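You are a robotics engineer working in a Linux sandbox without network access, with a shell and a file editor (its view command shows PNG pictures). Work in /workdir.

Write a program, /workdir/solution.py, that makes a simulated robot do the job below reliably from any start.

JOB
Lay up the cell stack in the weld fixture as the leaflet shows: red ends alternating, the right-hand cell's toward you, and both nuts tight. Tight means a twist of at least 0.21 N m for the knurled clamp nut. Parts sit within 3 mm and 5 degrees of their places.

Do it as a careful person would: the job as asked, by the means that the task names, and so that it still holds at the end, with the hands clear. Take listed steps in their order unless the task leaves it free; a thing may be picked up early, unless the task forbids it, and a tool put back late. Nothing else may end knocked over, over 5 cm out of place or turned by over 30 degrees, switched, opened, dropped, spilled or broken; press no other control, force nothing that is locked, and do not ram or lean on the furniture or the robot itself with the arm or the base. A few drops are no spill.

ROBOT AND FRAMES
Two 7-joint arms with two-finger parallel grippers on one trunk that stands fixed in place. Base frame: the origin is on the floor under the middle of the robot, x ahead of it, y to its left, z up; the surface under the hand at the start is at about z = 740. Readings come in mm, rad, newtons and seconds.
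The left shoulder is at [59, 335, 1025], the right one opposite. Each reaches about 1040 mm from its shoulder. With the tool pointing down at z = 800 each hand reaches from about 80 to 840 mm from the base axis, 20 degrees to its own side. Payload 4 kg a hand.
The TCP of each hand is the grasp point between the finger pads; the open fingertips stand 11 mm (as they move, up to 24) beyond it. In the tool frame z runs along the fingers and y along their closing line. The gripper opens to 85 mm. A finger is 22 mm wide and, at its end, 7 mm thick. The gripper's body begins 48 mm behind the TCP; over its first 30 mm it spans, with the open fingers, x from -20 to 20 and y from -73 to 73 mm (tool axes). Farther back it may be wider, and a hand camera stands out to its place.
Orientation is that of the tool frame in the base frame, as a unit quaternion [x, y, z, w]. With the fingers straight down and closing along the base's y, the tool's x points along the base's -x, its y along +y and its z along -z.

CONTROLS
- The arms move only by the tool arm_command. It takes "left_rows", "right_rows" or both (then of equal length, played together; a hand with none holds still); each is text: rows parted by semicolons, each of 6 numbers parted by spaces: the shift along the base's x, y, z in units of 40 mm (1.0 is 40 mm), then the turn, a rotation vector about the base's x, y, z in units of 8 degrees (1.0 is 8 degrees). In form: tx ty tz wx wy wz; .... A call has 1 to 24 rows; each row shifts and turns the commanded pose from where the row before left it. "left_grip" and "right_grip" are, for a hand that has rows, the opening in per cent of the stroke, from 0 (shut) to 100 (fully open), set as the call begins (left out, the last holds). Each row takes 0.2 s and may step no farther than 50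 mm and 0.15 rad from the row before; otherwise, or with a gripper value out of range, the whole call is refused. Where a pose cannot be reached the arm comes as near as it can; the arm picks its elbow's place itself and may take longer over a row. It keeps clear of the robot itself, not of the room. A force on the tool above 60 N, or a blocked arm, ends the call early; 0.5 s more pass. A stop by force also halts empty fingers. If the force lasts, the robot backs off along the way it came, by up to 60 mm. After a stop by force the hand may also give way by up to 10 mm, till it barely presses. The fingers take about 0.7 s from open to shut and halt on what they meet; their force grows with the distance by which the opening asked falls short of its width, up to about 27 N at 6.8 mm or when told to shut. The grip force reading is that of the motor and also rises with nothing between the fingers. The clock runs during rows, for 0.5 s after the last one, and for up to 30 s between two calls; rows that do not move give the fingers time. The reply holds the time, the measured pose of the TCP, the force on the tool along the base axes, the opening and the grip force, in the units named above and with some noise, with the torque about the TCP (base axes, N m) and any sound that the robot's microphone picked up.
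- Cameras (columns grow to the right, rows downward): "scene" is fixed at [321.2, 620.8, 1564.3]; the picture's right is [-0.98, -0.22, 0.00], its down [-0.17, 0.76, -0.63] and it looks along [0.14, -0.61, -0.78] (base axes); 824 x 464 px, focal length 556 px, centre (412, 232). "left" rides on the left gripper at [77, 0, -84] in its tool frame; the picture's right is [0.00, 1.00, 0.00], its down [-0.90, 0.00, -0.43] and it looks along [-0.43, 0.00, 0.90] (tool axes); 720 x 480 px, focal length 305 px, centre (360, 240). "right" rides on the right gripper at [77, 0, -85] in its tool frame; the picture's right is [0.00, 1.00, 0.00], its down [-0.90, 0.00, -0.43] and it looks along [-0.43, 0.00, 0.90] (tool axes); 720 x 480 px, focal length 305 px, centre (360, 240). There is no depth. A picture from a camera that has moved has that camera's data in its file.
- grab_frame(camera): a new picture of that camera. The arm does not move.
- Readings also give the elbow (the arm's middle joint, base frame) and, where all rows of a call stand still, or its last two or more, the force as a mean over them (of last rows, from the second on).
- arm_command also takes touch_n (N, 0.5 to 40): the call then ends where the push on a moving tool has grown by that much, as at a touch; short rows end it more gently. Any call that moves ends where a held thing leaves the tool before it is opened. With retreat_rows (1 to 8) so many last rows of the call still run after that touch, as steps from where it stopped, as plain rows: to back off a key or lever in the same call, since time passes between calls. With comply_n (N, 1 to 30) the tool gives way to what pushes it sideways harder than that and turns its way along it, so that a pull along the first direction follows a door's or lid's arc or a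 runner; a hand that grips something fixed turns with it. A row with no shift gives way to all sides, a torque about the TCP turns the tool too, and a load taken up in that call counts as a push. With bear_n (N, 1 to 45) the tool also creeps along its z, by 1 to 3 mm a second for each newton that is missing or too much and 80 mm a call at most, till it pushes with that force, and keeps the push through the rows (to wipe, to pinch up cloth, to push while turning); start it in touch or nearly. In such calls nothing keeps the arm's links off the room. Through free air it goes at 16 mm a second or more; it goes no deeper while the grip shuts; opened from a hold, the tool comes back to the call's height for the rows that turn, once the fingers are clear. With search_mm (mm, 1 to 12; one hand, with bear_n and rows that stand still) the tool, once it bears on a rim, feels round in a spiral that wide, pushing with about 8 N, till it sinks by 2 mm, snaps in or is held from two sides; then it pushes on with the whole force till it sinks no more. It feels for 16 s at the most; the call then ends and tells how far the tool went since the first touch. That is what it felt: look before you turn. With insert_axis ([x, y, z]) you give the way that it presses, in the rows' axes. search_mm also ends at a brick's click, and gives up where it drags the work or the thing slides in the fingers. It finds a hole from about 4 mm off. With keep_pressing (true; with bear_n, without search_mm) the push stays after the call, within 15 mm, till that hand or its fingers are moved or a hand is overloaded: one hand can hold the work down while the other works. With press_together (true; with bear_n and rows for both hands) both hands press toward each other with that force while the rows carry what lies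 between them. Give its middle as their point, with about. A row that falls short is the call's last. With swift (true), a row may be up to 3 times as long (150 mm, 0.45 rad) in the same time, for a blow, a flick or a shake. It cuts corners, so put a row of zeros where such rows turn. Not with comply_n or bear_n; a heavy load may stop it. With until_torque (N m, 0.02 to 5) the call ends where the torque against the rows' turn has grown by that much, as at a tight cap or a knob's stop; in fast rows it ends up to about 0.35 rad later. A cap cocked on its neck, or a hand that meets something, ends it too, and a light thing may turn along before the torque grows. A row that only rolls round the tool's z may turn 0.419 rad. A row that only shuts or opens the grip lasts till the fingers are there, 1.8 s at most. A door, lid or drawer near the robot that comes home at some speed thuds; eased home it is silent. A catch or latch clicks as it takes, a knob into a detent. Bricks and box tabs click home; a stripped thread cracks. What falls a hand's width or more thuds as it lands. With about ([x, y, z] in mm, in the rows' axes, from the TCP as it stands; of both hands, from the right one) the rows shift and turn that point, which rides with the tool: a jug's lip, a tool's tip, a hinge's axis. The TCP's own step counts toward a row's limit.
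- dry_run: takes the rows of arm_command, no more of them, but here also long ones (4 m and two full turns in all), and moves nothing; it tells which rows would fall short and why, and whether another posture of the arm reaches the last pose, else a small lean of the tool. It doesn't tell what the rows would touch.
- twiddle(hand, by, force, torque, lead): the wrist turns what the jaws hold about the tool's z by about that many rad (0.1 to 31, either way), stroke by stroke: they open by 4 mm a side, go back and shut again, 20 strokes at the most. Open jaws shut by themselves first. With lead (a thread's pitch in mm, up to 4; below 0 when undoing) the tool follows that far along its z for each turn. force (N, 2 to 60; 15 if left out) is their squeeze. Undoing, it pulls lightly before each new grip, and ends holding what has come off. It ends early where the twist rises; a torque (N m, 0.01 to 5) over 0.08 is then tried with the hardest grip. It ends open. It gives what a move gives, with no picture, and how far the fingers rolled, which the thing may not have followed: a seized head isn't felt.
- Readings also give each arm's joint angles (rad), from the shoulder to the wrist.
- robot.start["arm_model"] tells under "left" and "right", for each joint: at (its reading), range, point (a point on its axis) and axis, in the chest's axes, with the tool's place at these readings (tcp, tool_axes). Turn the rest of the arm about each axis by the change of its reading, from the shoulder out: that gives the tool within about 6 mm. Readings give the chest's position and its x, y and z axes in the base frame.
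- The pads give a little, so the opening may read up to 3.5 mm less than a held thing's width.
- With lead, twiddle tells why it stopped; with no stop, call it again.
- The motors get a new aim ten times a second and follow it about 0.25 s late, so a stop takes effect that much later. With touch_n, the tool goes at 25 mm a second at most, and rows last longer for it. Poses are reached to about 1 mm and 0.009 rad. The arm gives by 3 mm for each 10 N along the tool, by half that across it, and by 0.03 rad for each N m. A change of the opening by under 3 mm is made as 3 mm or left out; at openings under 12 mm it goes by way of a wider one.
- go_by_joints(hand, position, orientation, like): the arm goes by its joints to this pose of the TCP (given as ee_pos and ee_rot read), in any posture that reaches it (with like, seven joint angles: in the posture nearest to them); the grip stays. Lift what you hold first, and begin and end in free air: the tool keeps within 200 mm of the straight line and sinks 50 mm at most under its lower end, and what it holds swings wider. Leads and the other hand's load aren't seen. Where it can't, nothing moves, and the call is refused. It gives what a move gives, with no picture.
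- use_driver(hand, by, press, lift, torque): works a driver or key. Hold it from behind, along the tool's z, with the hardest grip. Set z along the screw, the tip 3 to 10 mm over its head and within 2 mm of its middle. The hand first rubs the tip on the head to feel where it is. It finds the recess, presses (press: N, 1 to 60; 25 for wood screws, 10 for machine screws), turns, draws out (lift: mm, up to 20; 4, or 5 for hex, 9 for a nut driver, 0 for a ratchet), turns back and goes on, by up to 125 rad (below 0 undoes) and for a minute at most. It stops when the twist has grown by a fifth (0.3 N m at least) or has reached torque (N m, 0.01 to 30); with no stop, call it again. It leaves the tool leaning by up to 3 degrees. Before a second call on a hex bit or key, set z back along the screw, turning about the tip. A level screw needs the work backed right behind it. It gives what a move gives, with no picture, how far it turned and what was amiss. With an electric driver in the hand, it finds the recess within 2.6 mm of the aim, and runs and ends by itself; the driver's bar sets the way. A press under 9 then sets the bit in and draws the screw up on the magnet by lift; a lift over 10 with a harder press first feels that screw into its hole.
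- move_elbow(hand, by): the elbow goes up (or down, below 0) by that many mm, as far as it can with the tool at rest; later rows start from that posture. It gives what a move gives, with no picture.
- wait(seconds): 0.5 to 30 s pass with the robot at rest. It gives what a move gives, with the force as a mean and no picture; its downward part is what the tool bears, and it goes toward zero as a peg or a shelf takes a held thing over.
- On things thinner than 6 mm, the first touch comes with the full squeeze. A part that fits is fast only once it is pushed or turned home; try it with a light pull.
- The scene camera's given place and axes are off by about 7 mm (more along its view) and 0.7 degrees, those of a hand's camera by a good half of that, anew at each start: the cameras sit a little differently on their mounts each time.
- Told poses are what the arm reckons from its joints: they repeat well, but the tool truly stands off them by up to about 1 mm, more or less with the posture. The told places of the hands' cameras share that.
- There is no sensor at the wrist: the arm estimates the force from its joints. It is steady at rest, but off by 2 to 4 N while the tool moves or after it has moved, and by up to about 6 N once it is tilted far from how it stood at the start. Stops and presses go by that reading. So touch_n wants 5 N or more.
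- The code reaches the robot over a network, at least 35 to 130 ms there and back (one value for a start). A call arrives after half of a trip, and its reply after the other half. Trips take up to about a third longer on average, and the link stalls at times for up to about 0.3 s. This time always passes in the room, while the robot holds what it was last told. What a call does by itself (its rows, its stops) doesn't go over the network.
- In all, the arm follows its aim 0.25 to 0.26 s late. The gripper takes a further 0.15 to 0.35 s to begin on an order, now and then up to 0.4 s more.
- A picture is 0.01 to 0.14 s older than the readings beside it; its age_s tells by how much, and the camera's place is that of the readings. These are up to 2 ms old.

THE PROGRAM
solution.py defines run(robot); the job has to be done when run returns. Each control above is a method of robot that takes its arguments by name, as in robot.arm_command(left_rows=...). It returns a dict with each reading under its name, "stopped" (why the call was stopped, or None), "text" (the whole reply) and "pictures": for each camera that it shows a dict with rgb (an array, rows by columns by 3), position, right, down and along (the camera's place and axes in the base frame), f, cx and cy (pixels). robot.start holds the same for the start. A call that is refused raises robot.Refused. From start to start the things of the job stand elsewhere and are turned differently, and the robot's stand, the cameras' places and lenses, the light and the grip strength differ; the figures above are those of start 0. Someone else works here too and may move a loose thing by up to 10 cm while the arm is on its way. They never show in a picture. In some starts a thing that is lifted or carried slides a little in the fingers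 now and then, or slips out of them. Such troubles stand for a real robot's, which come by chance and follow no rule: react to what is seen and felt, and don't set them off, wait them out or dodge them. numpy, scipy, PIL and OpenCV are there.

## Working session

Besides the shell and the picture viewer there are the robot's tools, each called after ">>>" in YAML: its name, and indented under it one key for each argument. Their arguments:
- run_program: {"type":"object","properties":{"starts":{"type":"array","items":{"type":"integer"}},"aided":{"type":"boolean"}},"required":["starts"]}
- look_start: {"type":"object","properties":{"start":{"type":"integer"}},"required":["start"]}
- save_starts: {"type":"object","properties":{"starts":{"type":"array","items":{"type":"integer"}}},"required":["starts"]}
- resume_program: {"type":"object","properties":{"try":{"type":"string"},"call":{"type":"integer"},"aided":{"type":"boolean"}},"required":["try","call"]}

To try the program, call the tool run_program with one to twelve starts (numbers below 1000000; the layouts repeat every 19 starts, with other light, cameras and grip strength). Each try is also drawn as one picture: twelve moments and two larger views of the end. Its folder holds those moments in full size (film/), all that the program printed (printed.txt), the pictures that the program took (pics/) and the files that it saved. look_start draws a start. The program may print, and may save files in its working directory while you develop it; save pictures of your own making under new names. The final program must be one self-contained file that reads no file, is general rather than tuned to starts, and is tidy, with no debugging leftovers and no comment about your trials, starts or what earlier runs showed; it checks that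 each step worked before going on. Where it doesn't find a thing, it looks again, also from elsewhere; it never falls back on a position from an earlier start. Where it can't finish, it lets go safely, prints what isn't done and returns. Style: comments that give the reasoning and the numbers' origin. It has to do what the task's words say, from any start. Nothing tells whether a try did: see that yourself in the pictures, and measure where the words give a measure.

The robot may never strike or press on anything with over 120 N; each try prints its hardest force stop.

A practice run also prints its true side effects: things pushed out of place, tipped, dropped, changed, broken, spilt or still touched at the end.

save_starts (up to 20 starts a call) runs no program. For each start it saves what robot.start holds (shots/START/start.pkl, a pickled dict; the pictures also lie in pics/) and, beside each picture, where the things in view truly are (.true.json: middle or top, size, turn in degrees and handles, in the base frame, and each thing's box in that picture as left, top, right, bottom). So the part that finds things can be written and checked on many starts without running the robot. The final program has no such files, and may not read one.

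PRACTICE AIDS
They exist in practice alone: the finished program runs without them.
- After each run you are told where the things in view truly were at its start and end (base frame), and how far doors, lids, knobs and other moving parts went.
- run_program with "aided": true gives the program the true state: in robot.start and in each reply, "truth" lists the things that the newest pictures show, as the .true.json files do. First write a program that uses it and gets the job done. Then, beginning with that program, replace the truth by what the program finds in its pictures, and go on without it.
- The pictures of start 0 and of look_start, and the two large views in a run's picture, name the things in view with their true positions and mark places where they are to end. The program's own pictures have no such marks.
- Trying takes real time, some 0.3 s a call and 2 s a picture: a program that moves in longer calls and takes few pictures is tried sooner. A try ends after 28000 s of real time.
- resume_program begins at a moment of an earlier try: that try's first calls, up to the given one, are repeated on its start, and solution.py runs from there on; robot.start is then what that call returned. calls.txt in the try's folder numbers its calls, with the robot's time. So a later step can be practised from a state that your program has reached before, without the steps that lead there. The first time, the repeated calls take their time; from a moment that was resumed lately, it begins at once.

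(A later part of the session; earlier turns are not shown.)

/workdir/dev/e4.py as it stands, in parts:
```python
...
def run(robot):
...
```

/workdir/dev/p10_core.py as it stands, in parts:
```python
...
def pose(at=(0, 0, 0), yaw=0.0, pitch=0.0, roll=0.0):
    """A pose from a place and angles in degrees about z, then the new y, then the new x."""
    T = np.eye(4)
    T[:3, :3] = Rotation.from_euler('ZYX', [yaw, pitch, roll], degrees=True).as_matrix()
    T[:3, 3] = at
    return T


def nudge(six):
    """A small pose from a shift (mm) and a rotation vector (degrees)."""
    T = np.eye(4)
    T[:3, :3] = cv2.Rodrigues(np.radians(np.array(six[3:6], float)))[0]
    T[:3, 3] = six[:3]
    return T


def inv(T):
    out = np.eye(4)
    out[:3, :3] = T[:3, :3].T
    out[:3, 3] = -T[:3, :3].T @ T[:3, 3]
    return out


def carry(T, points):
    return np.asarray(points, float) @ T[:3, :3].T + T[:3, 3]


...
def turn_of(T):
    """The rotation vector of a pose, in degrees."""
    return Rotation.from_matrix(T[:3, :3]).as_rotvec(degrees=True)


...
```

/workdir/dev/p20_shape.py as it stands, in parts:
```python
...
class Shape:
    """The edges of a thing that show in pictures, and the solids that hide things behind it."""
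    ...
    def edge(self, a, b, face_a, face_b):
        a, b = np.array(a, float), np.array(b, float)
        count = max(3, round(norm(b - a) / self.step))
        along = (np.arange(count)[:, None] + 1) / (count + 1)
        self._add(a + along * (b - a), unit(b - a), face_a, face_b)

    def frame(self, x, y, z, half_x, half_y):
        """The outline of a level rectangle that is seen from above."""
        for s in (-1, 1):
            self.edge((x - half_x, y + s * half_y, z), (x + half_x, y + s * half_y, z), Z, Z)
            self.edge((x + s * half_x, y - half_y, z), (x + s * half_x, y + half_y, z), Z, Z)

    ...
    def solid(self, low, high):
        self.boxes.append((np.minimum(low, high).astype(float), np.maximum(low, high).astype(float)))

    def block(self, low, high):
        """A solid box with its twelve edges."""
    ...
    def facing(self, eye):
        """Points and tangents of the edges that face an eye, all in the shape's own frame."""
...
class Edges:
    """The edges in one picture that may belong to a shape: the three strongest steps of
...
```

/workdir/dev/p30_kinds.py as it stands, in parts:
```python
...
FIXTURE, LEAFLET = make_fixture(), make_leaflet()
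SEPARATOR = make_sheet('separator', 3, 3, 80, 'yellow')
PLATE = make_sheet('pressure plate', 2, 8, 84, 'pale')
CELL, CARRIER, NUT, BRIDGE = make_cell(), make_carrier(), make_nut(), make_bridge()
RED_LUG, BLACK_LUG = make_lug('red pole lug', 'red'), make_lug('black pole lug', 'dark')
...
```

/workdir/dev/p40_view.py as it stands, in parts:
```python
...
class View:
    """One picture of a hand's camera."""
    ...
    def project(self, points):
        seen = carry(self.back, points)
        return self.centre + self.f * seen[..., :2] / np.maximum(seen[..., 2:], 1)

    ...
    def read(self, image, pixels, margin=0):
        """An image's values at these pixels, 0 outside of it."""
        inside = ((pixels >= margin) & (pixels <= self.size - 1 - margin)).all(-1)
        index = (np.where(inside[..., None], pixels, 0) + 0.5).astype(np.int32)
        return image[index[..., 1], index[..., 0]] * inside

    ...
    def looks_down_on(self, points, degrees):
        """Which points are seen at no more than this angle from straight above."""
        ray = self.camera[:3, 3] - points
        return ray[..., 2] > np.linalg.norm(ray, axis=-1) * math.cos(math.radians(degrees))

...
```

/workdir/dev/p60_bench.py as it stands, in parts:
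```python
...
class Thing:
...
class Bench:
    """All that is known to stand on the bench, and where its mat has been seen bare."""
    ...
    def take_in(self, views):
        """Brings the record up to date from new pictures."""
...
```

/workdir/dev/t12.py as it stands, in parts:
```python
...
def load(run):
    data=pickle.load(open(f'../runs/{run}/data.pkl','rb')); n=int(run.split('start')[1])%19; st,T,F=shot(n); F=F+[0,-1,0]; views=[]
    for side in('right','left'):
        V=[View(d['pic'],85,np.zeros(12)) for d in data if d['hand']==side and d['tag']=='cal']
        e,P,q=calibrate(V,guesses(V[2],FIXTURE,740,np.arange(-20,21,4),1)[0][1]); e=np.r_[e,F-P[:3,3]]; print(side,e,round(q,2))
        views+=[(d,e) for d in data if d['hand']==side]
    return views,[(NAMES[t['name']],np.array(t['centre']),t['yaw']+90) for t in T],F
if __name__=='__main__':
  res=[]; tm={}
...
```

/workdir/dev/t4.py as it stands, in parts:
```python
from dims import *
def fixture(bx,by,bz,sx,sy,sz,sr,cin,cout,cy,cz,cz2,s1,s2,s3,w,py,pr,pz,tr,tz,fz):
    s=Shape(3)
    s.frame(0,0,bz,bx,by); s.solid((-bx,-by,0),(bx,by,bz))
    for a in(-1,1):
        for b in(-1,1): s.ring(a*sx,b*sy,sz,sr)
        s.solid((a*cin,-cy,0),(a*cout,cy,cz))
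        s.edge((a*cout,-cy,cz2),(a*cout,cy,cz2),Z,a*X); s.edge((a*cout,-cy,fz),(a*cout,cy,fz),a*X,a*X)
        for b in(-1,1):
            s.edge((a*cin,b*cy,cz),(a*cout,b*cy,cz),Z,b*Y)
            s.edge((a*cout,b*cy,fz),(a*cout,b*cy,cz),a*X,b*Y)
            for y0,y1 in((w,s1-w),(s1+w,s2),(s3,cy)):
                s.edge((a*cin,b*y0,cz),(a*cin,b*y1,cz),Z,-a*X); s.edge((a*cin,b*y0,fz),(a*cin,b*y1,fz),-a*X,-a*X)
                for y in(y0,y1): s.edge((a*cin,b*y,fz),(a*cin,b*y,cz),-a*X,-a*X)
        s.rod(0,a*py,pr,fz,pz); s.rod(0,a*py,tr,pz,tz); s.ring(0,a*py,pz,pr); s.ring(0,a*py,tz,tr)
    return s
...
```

View /workdir/v/m.png

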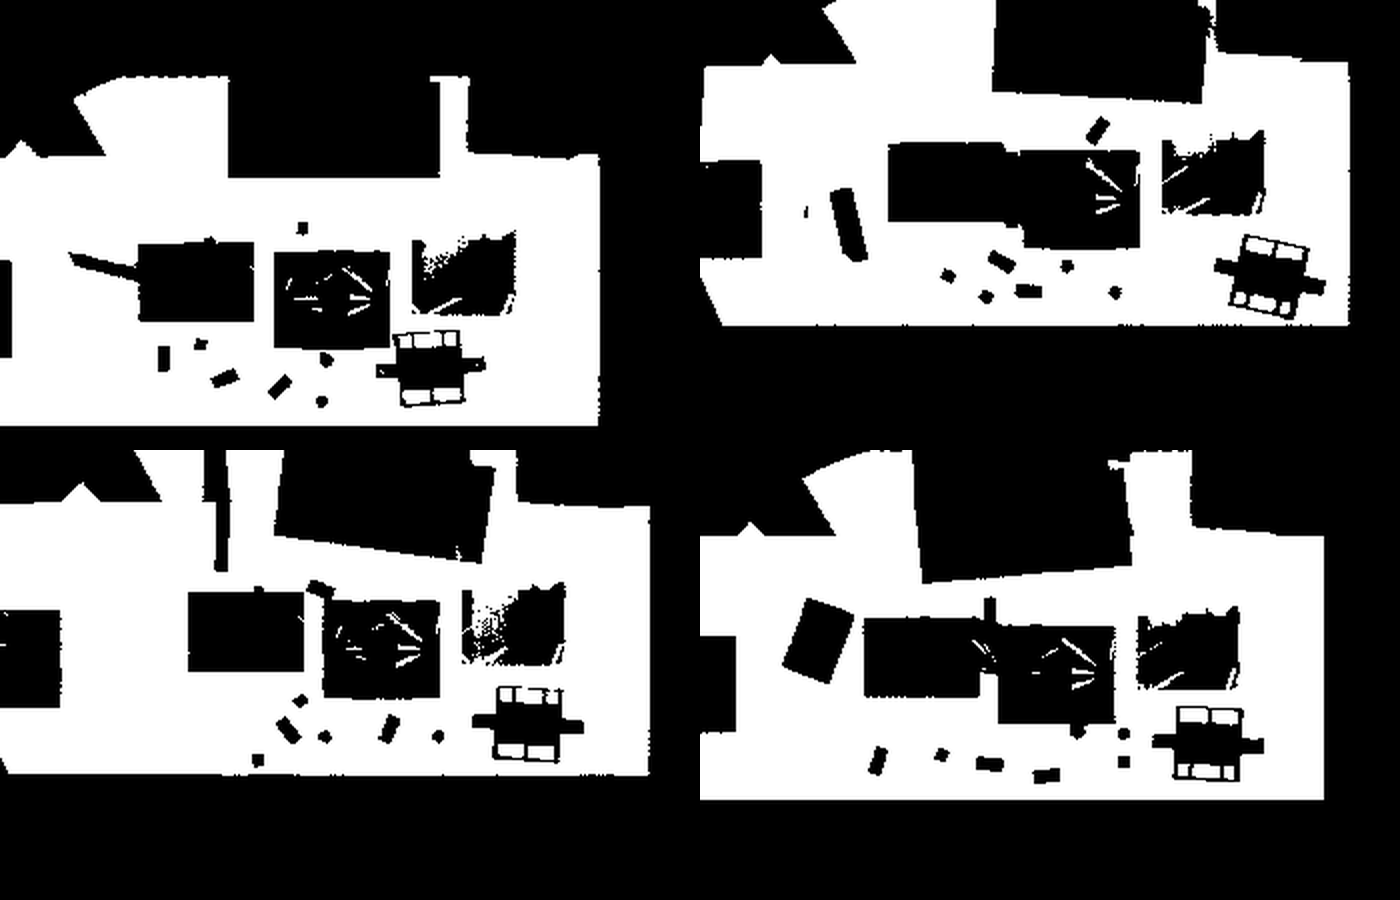

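```bash
cd /workdir/dev && cat > dimfit.py <<'E'
from scipy.spatial import cKDTree
def dimfit(make,p0,T0,views,others=(),reaches=(4,3,2,2),free=(2,2,1e-4,1e-4,1e-4,2),sig=2.):
    names=list(p0); p=np.array([p0[n] for n in names],float); x=np.zeros(6)
    for reach in reaches:
        sh=make(**dict(zip(names,p))); T=T0@nudge(x)
        E=[Edges(v,sh,T,reach,others) for v in views]; dP=[]
        shs=[make(**dict(zip(names,p+1e-4*d))) for d in np.eye(len(p))]
        for v,e in zip(views,E):
            eye=carry(inv(T),v.camera[:3,3]); J=[]
            for s2 in shs:
                Q=s2.facing(eye)[0]; d=(Q[cKDTree(Q).query(e.points)[1]]-e.points)/1e-4 if len(e.points) else e.points; d[np.abs(d).max(1,initial=0)>5]=0; J.append(d)
            dP.append(np.stack(J,-1))
        def ac(z): return np.concatenate([(v.project(carry(T0@nudge(z[:6]),e.points+J@z[6:]))*e.normals).sum(1) for v,e,J in zip(views,E,dP)])
        z=np.r_[x,0*p]; found=np.concatenate([e.found for e in E]); st=np.concatenate([e.strength for e in E])
        base=ac(z); S=np.stack([(ac(z+d)-base)/.01 for d in .01*np.eye(len(z))],1); sp=np.r_[free,0*p+sig]; step=0*z
        for w in np.geomspace(.6*reach,.6,10):
            miss=found-(base+S@step)[:,None]; like=st*np.exp(-.5*(miss/w)**2); share=like/(like.sum(1,keepdims=True)+.15)
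            H=S.T@(S*share.sum(1)[:,None])+np.diag(sp**-2.)
            step+=np.linalg.solve(H,S.T@(share*miss).sum(1)-(z+step)/sp**2)
        x=x+step[:6]; p=p+step[6:]
    sd=np.sqrt(np.diag(np.linalg.inv(H)))[6:]
    T=T0@nudge(x); print(make.__name__,T[:3,3],turn_of(T),'met %.2f'%like.max(1).mean(),' '.join('%s=%.2f(%.2f)'%t for t in zip(names,p,sd)))
    return make(**dict(zip(names,p))),T
def cell(hx,hy,z,tx,th,tw,tz,m,vx,vy,vz):
    s=Shape(3); s.block((-hx,-hy,0),(hx,hy,z)); s.frame(0,0,vz,vx,vy)
    for a in(-1,1):
        s.frame(a*tx,0,tz,th,tw); s.solid((a*tx-th,-tw,z),(a*tx+th,tw,tz-.5)); s.edge((a*m,-12,z),(a*m,12,z),Z,Z)
    return s
def sheet(hx,hy,z):
    s=Shape(2); s.block((-hx,-hy,0),(hx,hy,z)); return s
E
cat > t15.py <<'E'
from t12 import *
exec(open('dimfit.py').read())
for r in sys.argv[1:]:
    views,T,F=load(r)
    V=[View(d['pic'],85,e) for d,e in views]
    P=[(k,pose([*p[:2],{CELL:p[2]-47,SEPARATOR:746,PLATE:746}.get(k,740)],y)) for k,p,y in T]
    for j in (1,2,4,5,7):
        k,Q=P[j]; oth=[o for i,o in enumerate(P) if i!=j]+[(FIXTURE,pose(F))]
        W=[v for v,(d,e) in zip(V,views) if (d['hand']=='left')==(k is CELL)]
        if k is CELL: dimfit(cell,dict(hx=73.7,hy=13.1,z=92.3,tx=55,th=10.2,tw=8.6,tz=95.4,m=24.4,vx=10.2,vy=5.1,vz=92.5),Q,W,oth,free=(2,2,1e-4,1,1e-4,2))
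        else: dimfit(sheet,dict(hx=80,hy=4 if k is PLATE else 1.5,z=k.height),Q,W,oth,free=(2,2,1e-4,2,1e-4,2))
import cProfile
B=Bench(); B.things.append(Thing(FIXTURE,pose(F),False))
cProfile.run('B.take_in(V[:8])','/tmp/prof'); import pstats; pstats.Stats('/tmp/prof').sort_stats('tottime').print_stats(8)
E
python3 t15.py 006_start2 006_start15 006_start8 | grep -v '^$'
```

```text
right [-2.73  2.51  1.49  0.1   0.13  0.11  0.48 -0.12  0.   -0.71  1.32  0.73] 0.69
left [-3.06  1.14  8.92 -0.14  0.1  -0.16  0.39 -0.2   1.06 -0.84  0.    0.13] 0.64
cell [681.77 233.76 746.  ] [-0.06  0.    0.15] met 0.61 hx=73.79(0.07) hy=12.94(0.04) z=89.83(0.08) tx=54.86(0.11) th=10.00(0.10) tw=8.63(0.09) tz=93.13(0.15) m=24.26(0.12) vx=10.08(0.17) vy=5.08(0.11) vz=90.51(0.16)
cell [681.66 176.06 746.  ] [ 0.07 -0.    0.19] met 0.56 hx=73.79(0.05) hy=13.11(0.03) z=90.06(0.06) tx=55.12(0.08) th=10.25(0.08) tw=8.74(0.07) tz=93.33(0.09) m=24.22(0.10) vx=10.12(0.16) vy=5.05(0.10) vz=90.64(0.14)
sheet [ 692.15 -245.35  746.  ] [-0.06 -0.    0.01] met 0.58 hx=79.93(0.06) hy=3.82(0.03) z=81.90(0.05)
sheet [ 691.97 -405.32  746.  ] [-0.22 -0.    0.05] met 0.61 hx=79.77(0.10) hy=3.63(0.04) z=82.79(0.11)
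sheet [ 691.89 -324.07  746.  ] [ 1.74 -0.    0.04] met 0.68 hx=80.04(0.08) hy=0.00(0.03) z=80.96(0.05)
right [ -0.48   1.32 -10.4   -0.    -0.24  -0.54   0.75   0.15  -0.75   0.01   1.03   0.09] 0.7
left [-1.6  -0.63 -2.06 -0.05 -0.16  0.07  0.38  0.03 -0.33  0.28 -0.6  -0.3 ] 0.71
cell [481.54 333.48 746.  ] [0.02 0.   0.15] met 0.62 hx=73.62(0.07) hy=12.84(0.04) z=90.59(0.09) tx=54.71(0.12) th=9.74(0.11) tw=8.42(0.11) tz=93.93(0.19) m=24.01(0.13) vx=9.99(0.17) vy=4.99(0.11) vz=91.34(0.17)
cell [481.59 275.48 746.  ] [-0.04  0.    0.12] met 0.61 hx=73.59(0.06) hy=12.95(0.03) z=90.63(0.05) tx=54.86(0.08) th=10.03(0.08) tw=8.62(0.07) tz=94.09(0.09) m=23.98(0.10) vx=9.98(0.16) vy=4.94(0.10) vz=91.35(0.14)
sheet [ 491.85 -145.27  746.  ] [-0.17  0.   -0.15] met 0.60 hx=79.95(0.06) hy=3.73(0.03) z=82.34(0.05)
sheet [ 491.32 -305.15  746.  ] [-0.28 -0.    0.07] met 0.65 hx=79.83(0.09) hy=3.71(0.04) z=82.77(0.11)
sheet [ 491.25 -223.93  746.  ] [ 1.64 -0.   -0.06] met 0.66 hx=79.98(0.09) hy=-0.00(0.03) z=81.35(0.06)
right [-0.27 -2.51  0.12  0.1   0.07  0.03  0.61  0.16  0.37  0.22 -0.15  0.12] 0.65
left [-0.33 -4.46 -8.95 -0.15 -0.03 -0.07  0.8  -0.06 -0.3   0.74  1.83 -0.73] 0.66
cell [682.38 234.01 746.  ] [ 0.01 -0.   -0.05] met 0.61 hx=73.83(0.07) hy=12.87(0.04) z=90.06(0.09) tx=55.08(0.12) th=9.75(0.12) tw=8.39(0.12) tz=93.39(0.21) m=24.23(0.12) vx=10.10(0.18) vy=4.99(0.12) vz=90.68(0.19)
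cell [682.27 176.03 746.  ] [-0.03  0.   -0.15] met 0.60 hx=73.75(0.06) hy=13.00(0.03) z=90.48(0.06) tx=55.04(0.08) th=9.95(0.08) tw=8.58(0.08) tz=93.55(0.10) m=24.09(0.10) vx=10.06(0.16) vy=5.00(0.11) vz=90.88(0.16)
sheet [ 692.07 -245.47  746.  ] [-0.26 -0.   -0.11] met 0.51 hx=79.98(0.06) hy=3.75(0.03) z=82.36(0.05)
sheet [ 691.76 -405.33  746.  ] [-0.   -0.    0.04] met 0.55 hx=79.97(0.09) hy=3.58(0.04) z=82.58(0.10)
sheet [ 691.72 -326.17  746.  ] [ 1.19 -0.   -0.03] met 0.63 hx=79.99(0.08) hy=1.56(0.03) z=78.78(0.05)
Thu Dec 24 14:13:13 2026    /tmp/prof
         1751172 function calls (1739348 primitive calls) in 16.943 seconds
   Ordered by: internal time
   List reduced from 196 to 8 due to restriction <8>
   ncalls  tottime  percall  cumtime  percall filename:lineno(function)
   159526    3.534    0.000    3.534    0.000 {method 'reduce' of 'numpy.ufunc' objects}
    31788    3.340    0.000    5.346    0.000 /workdir/dev/p40_view.py:63(read)
    56685    2.389    0.000    2.404    0.000 /workdir/dev/p10_core.py:37(carry)
     2824    1.611    0.001   11.124    0.004 /workdir/dev/p40_view.py:96(colour_match)
    25352    1.350    0.000    3.610    0.000 /workdir/dev/p40_view.py:54(project)
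       64    0.729    0.011   13.285    0.208 /workdir/dev/p40_view.py:114(guesses)
    10564    0.470    0.000    0.937    0.000 /workdir/dev/p20_shape.py:68(hides)
```

```bash
cd /workdir/dev && python3 - <<'E'
s=open('t4.py').read()
a=s.index('def fixture'); b=s.index('def cell'); c=s.index('def nut'); d=s.index("if __name__")
open('dimfit.py','a').write(s[a:b]+s[c:d]+'''def foot(z,hy):
    s=Shape(6); s.edge((0,-hy,z),(0,hy,z),Z,Z); return s
''')
E
cat > t15.py <<'E'
from t12 import *
exec(open('dimfit.py').read())
for r in sys.argv[1:]:
    views,T,F=load(r)
    V=[View(d['pic'],85,e) for d,e in views]
    P=[(k,pose([*p[:2],{CELL:p[2]-47,SEPARATOR:746,PLATE:746}.get(k,740)],y)) for k,p,y in T]
    dimfit(fixture,dict(bx=96.4,by=116.4,bz=13.5,sx=86,sy=106,sz=14.35,sr=3.7,cin=74.8,cout=92,cy=80,cz=58.3,cz2=58.3,s1=30.33,s2=59,s3=68,w=2,py=96,pr=7,pz=104,tr=3.6,tz=128,fz=14),pose(F),V,P)
    for j in (9,10,13,14,15):
        k,Q=P[j]; oth=[o for i,o in enumerate(P) if i!=j]+[(FIXTURE,pose(F))]
        W=[v for v in V if v.looks_down_on(Q[:3,3],50)]
        if k is CARRIER: dimfit(carrier,dict(hx=74,hy=66,z=8,ex=14.7,ey=110,oy=96,orad=4.8,wx=55,wh=13.27,by=30.3,bh=27.3,ly=45.5,lh=11.85,gx=9.2,gy=48,gz=25.2,lx=-30.5,lw=8.7,lv=-46.2,lu=12.15),Q,W,oth)
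        if k is NUT: dimfit(nut,dict(r=14.6,z=14.7,h=4.4,r2=15,z0=6),Q,W,oth)
        if k in (RED_LUG,BLACK_LUG): dimfit(lug,dict(hx=11.9,hy=10.4,z=2.1,r=7.9,z1=20.3,r2=4,z2=22.2),Q,W,oth)
        if k is BRIDGE: dimfit(bridge,dict(hx=12.1,hy=26.2,z=2.5,gx=12,gy=8,gz=18),Q,W,oth)
E
python3 t15.py 006_start2 006_start15 006_start8 006_start9 | grep -v '^$' | sed 's/(0\.[0-9]*)//g' | sort
```

```text
bridge [331.52 368.81 740.  ] [ 0.    0.   89.49] met 0.60 hx=12.09 hy=26.03 z=3.17 gx=11.94 gy=7.90 gz=18.47
bridge [425.82 340.41 740.  ] [-0.   -0.   73.64] met 0.71 hx=12.03 hy=25.90 z=2.45 gx=11.86 gy=7.94 gz=17.73
bridge [486.55 120.73 740.  ] [ -0.    -0.   128.81] met 0.67 hx=12.13 hy=25.97 z=1.64 gx=12.12 gy=7.88 gz=17.04
bridge [524.27  94.99 740.  ] [ -0.    -0.   -29.59] met 0.67 hx=12.02 hy=26.10 z=2.04 gx=11.91 gy=7.83 gz=17.24
carrier [ 312.18 -161.53  740.  ] [  -0.     -0.   -175.65] met 0.56 hx=74.21 hy=65.89 z=8.09 ex=14.78 ey=109.88 oy=95.83 orad=4.62 wx=55.10 wh=13.23 by=30.48 bh=27.19 ly=45.62 lh=11.72 gx=8.89 gy=48.21 gz=24.35 lx=-30.66 lw=8.76 lv=-45.94 lu=12.20
carrier [ 460.56 -316.98  740.  ] [-0.   -0.   -3.32] met 0.59 hx=74.11 hy=66.04 z=8.18 ex=14.77 ey=110.19 oy=96.17 orad=4.51 wx=55.08 wh=13.08 by=30.45 bh=27.12 ly=45.62 lh=11.62 gx=9.10 gy=50.55 gz=24.28 lx=-30.63 lw=8.91 lv=-46.77 lu=12.20
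carrier [ 494.95 -438.18  740.  ] [ -0.    -0.   -12.52] met 0.59 hx=74.00 hy=65.99 z=8.36 ex=14.65 ey=110.05 oy=96.07 orad=4.59 wx=54.93 wh=13.26 by=30.43 bh=27.18 ly=45.63 lh=11.77 gx=9.87 gy=49.15 gz=22.11 lx=-30.41 lw=8.72 lv=-46.39 lu=11.99
carrier [ 500.33 -356.43  740.  ] [  0.    -0.   176.51] met 0.53 hx=74.37 hy=66.13 z=7.95 ex=14.88 ey=110.17 oy=96.10 orad=4.38 wx=55.14 wh=13.07 by=30.37 bh=27.11 ly=45.59 lh=11.59 gx=9.04 gy=50.43 gz=24.40 lx=-30.63 lw=8.88 lv=-45.59 lu=12.37
fixture [447.14  34.93 740.  ] [0.   0.   0.01] met 0.63 bx=96.87 by=116.71 bz=12.87 sx=85.95 sy=105.90 sz=14.91 sr=3.65 cin=74.89 cout=91.85 cy=79.96 cz=58.28 cz2=58.39 s1=30.38 s2=59.07 s3=68.02 w=1.91 py=95.96 pr=6.86 pz=104.19 tr=3.27 tz=128.18 fz=13.67
fixture [597.09 -14.98 740.  ] [-0.   -0.   -0.04] met 0.64 bx=97.04 by=117.12 bz=12.07 sx=86.09 sy=106.04 sz=14.29 sr=3.72 cin=74.89 cout=91.97 cy=80.04 cz=58.05 cz2=58.15 s1=30.34 s2=59.06 s3=67.97 w=1.89 py=96.08 pr=6.86 pz=103.86 tr=3.25 tz=128.01 fz=13.49
fixture [647.13 -65.04 740.  ] [ 0.   -0.    0.06] met 0.62 bx=97.12 by=117.20 bz=11.84 sx=85.99 sy=106.04 sz=14.47 sr=3.75 cin=74.89 cout=91.99 cy=80.02 cz=58.03 cz2=58.21 s1=30.39 s2=59.06 s3=67.96 w=1.87 py=96.00 pr=6.87 pz=103.85 tr=3.14 tz=127.92 fz=13.58
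fixture [647.17 -65.05 740.  ] [-0.   -0.   -0.06] met 0.62 bx=96.85 by=117.03 bz=11.84 sx=86.06 sy=106.05 sz=14.57 sr=3.75 cin=74.93 cout=91.99 cy=80.10 cz=58.05 cz2=58.28 s1=30.39 s2=59.13 s3=67.97 w=1.85 py=96.16 pr=6.86 pz=103.77 tr=3.29 tz=127.86 fz=13.75
left [-0.33 -4.46 -8.95 -0.15 -0.03 -0.07  0.8  -0.06 -0.3   0.74  1.83 -0.73] 0.66
left [-1.56  0.55  0.29 -0.04  0.22  0.26  0.64  0.08 -0.96  0.28 -0.37 -1.75] 0.68
left [-1.6  -0.63 -2.06 -0.05 -0.16  0.07  0.38  0.03 -0.33  0.28 -0.6  -0.3 ] 0.71
left [-3.06  1.14  8.92 -0.14  0.1  -0.16  0.39 -0.2   1.06 -0.84  0.    0.13] 0.64
lug [ 423.5  -149.98  740.  ] [   0.     -0.   -178.81] met 0.67 hx=11.96 hy=10.64 z=1.21 r=7.80 z1=19.64 r2=4.01 z2=21.35
lug [358.97 295.59 740.  ] [ 0.  -0.  79.9] met 0.63 hx=11.98 hy=10.39 z=3.11 r=7.87 z1=21.58 r2=3.86 z2=23.31
lug [427.72 180.64 740.  ] [ 0.  -0.   5.9] met 0.68 hx=12.01 hy=10.36 z=1.25 r=7.88 z1=19.75 r2=3.95 z2=21.08
lug [437.75 213.63 740.  ] [  0.   -0.  158.4] met 0.66 hx=11.92 hy=10.53 z=1.57 r=7.72 z1=19.99 r2=4.01 z2=21.73
lug [454.77 124.54 740.  ] [-0.   -0.   50.76] met 0.73 hx=12.11 hy=10.58 z=2.11 r=7.78 z1=20.42 r2=4.06 z2=22.08
lug [496.41 200.25 740.  ] [ 0.   -0.   66.62] met 0.67 hx=12.14 hy=10.56 z=1.91 r=7.65 z1=20.50 r2=4.13 z2=21.96
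lug [545.84  96.53 740.  ] [ -0.     0.   127.56] met 0.70 hx=11.98 hy=10.48 z=2.08 r=7.59 z1=21.12 r2=4.08 z2=22.03
lug [590.22  93.29 740.  ] [ -0.    -0.   176.12] met 0.63 hx=12.10 hy=10.66 z=2.09 r=7.71 z1=20.51 r2=3.93 z2=22.21
nut [325.62  46.15 740.  ] [ 0. -0. 68.] met 0.66 r=14.63 z=15.34 h=4.46 r2=14.38 z0=6.00(2.00)
nut [475.91  47.48 740.  ] [-0. -0. 86.] met 0.71 r=14.58 z=15.26 h=4.28 r2=14.19 z0=6.00(2.00)
nut [483.   -58.13 740.  ] [  0.   0. 150.] met 0.76 r=14.80 z=14.51 h=4.44 r2=14.57 z0=6.00(2.00)
nut [514.86 -36.16 740.  ] [ -0.  -0. -50.] met 0.71 r=14.67 z=14.74 h=4.37 r2=14.37 z0=6.00(2.00)
right [ -0.48   1.32 -10.4   -0.    -0.24  -0.54   0.75   0.15  -0.75   0.01   1.03   0.09] 0.7
right [-0.27 -2.51  0.12  0.1   0.07  0.03  0.61  0.16  0.37  0.22 -0.15  0.12] 0.65
right [-2.38  1.3  -8.96 -0.28 -0.15 -0.16  0.58 -0.11  0.01 -0.74 -0.48  0.37] 0.68
right [-2.73  2.51  1.49  0.1   0.13  0.11  0.48 -0.12  0.   -0.71  1.32  0.73] 0.69
```

```bash
cd /workdir; ls; ls dev; wc -l dev/p*.py
```

```text
dev
pics
runs
shots
solution.py
start0
v
base.py
build.py
dimfit.py
dims.py
e1.py
e2.py
e3.py
e4.py
lib.py
mont.py
p10_core.py
p20_shape.py
p30_kinds.py
p40_view.py
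p50_hand.py
p60_bench.py
t1.py
t10.py
t11.py
t12.py
t13.py
t14.py
t15.py
t2.py
t3.py
t4.py
t5.py
t6.py
t7.py
t8.py
t9.py
v0.py
v1.py
   70 dev/p10_core.py
  188 dev/p20_shape.py
  210 dev/p30_kinds.py
  138 dev/p40_view.py
  130 dev/p50_hand.py
  124 dev/p60_bench.py
  860 total
```

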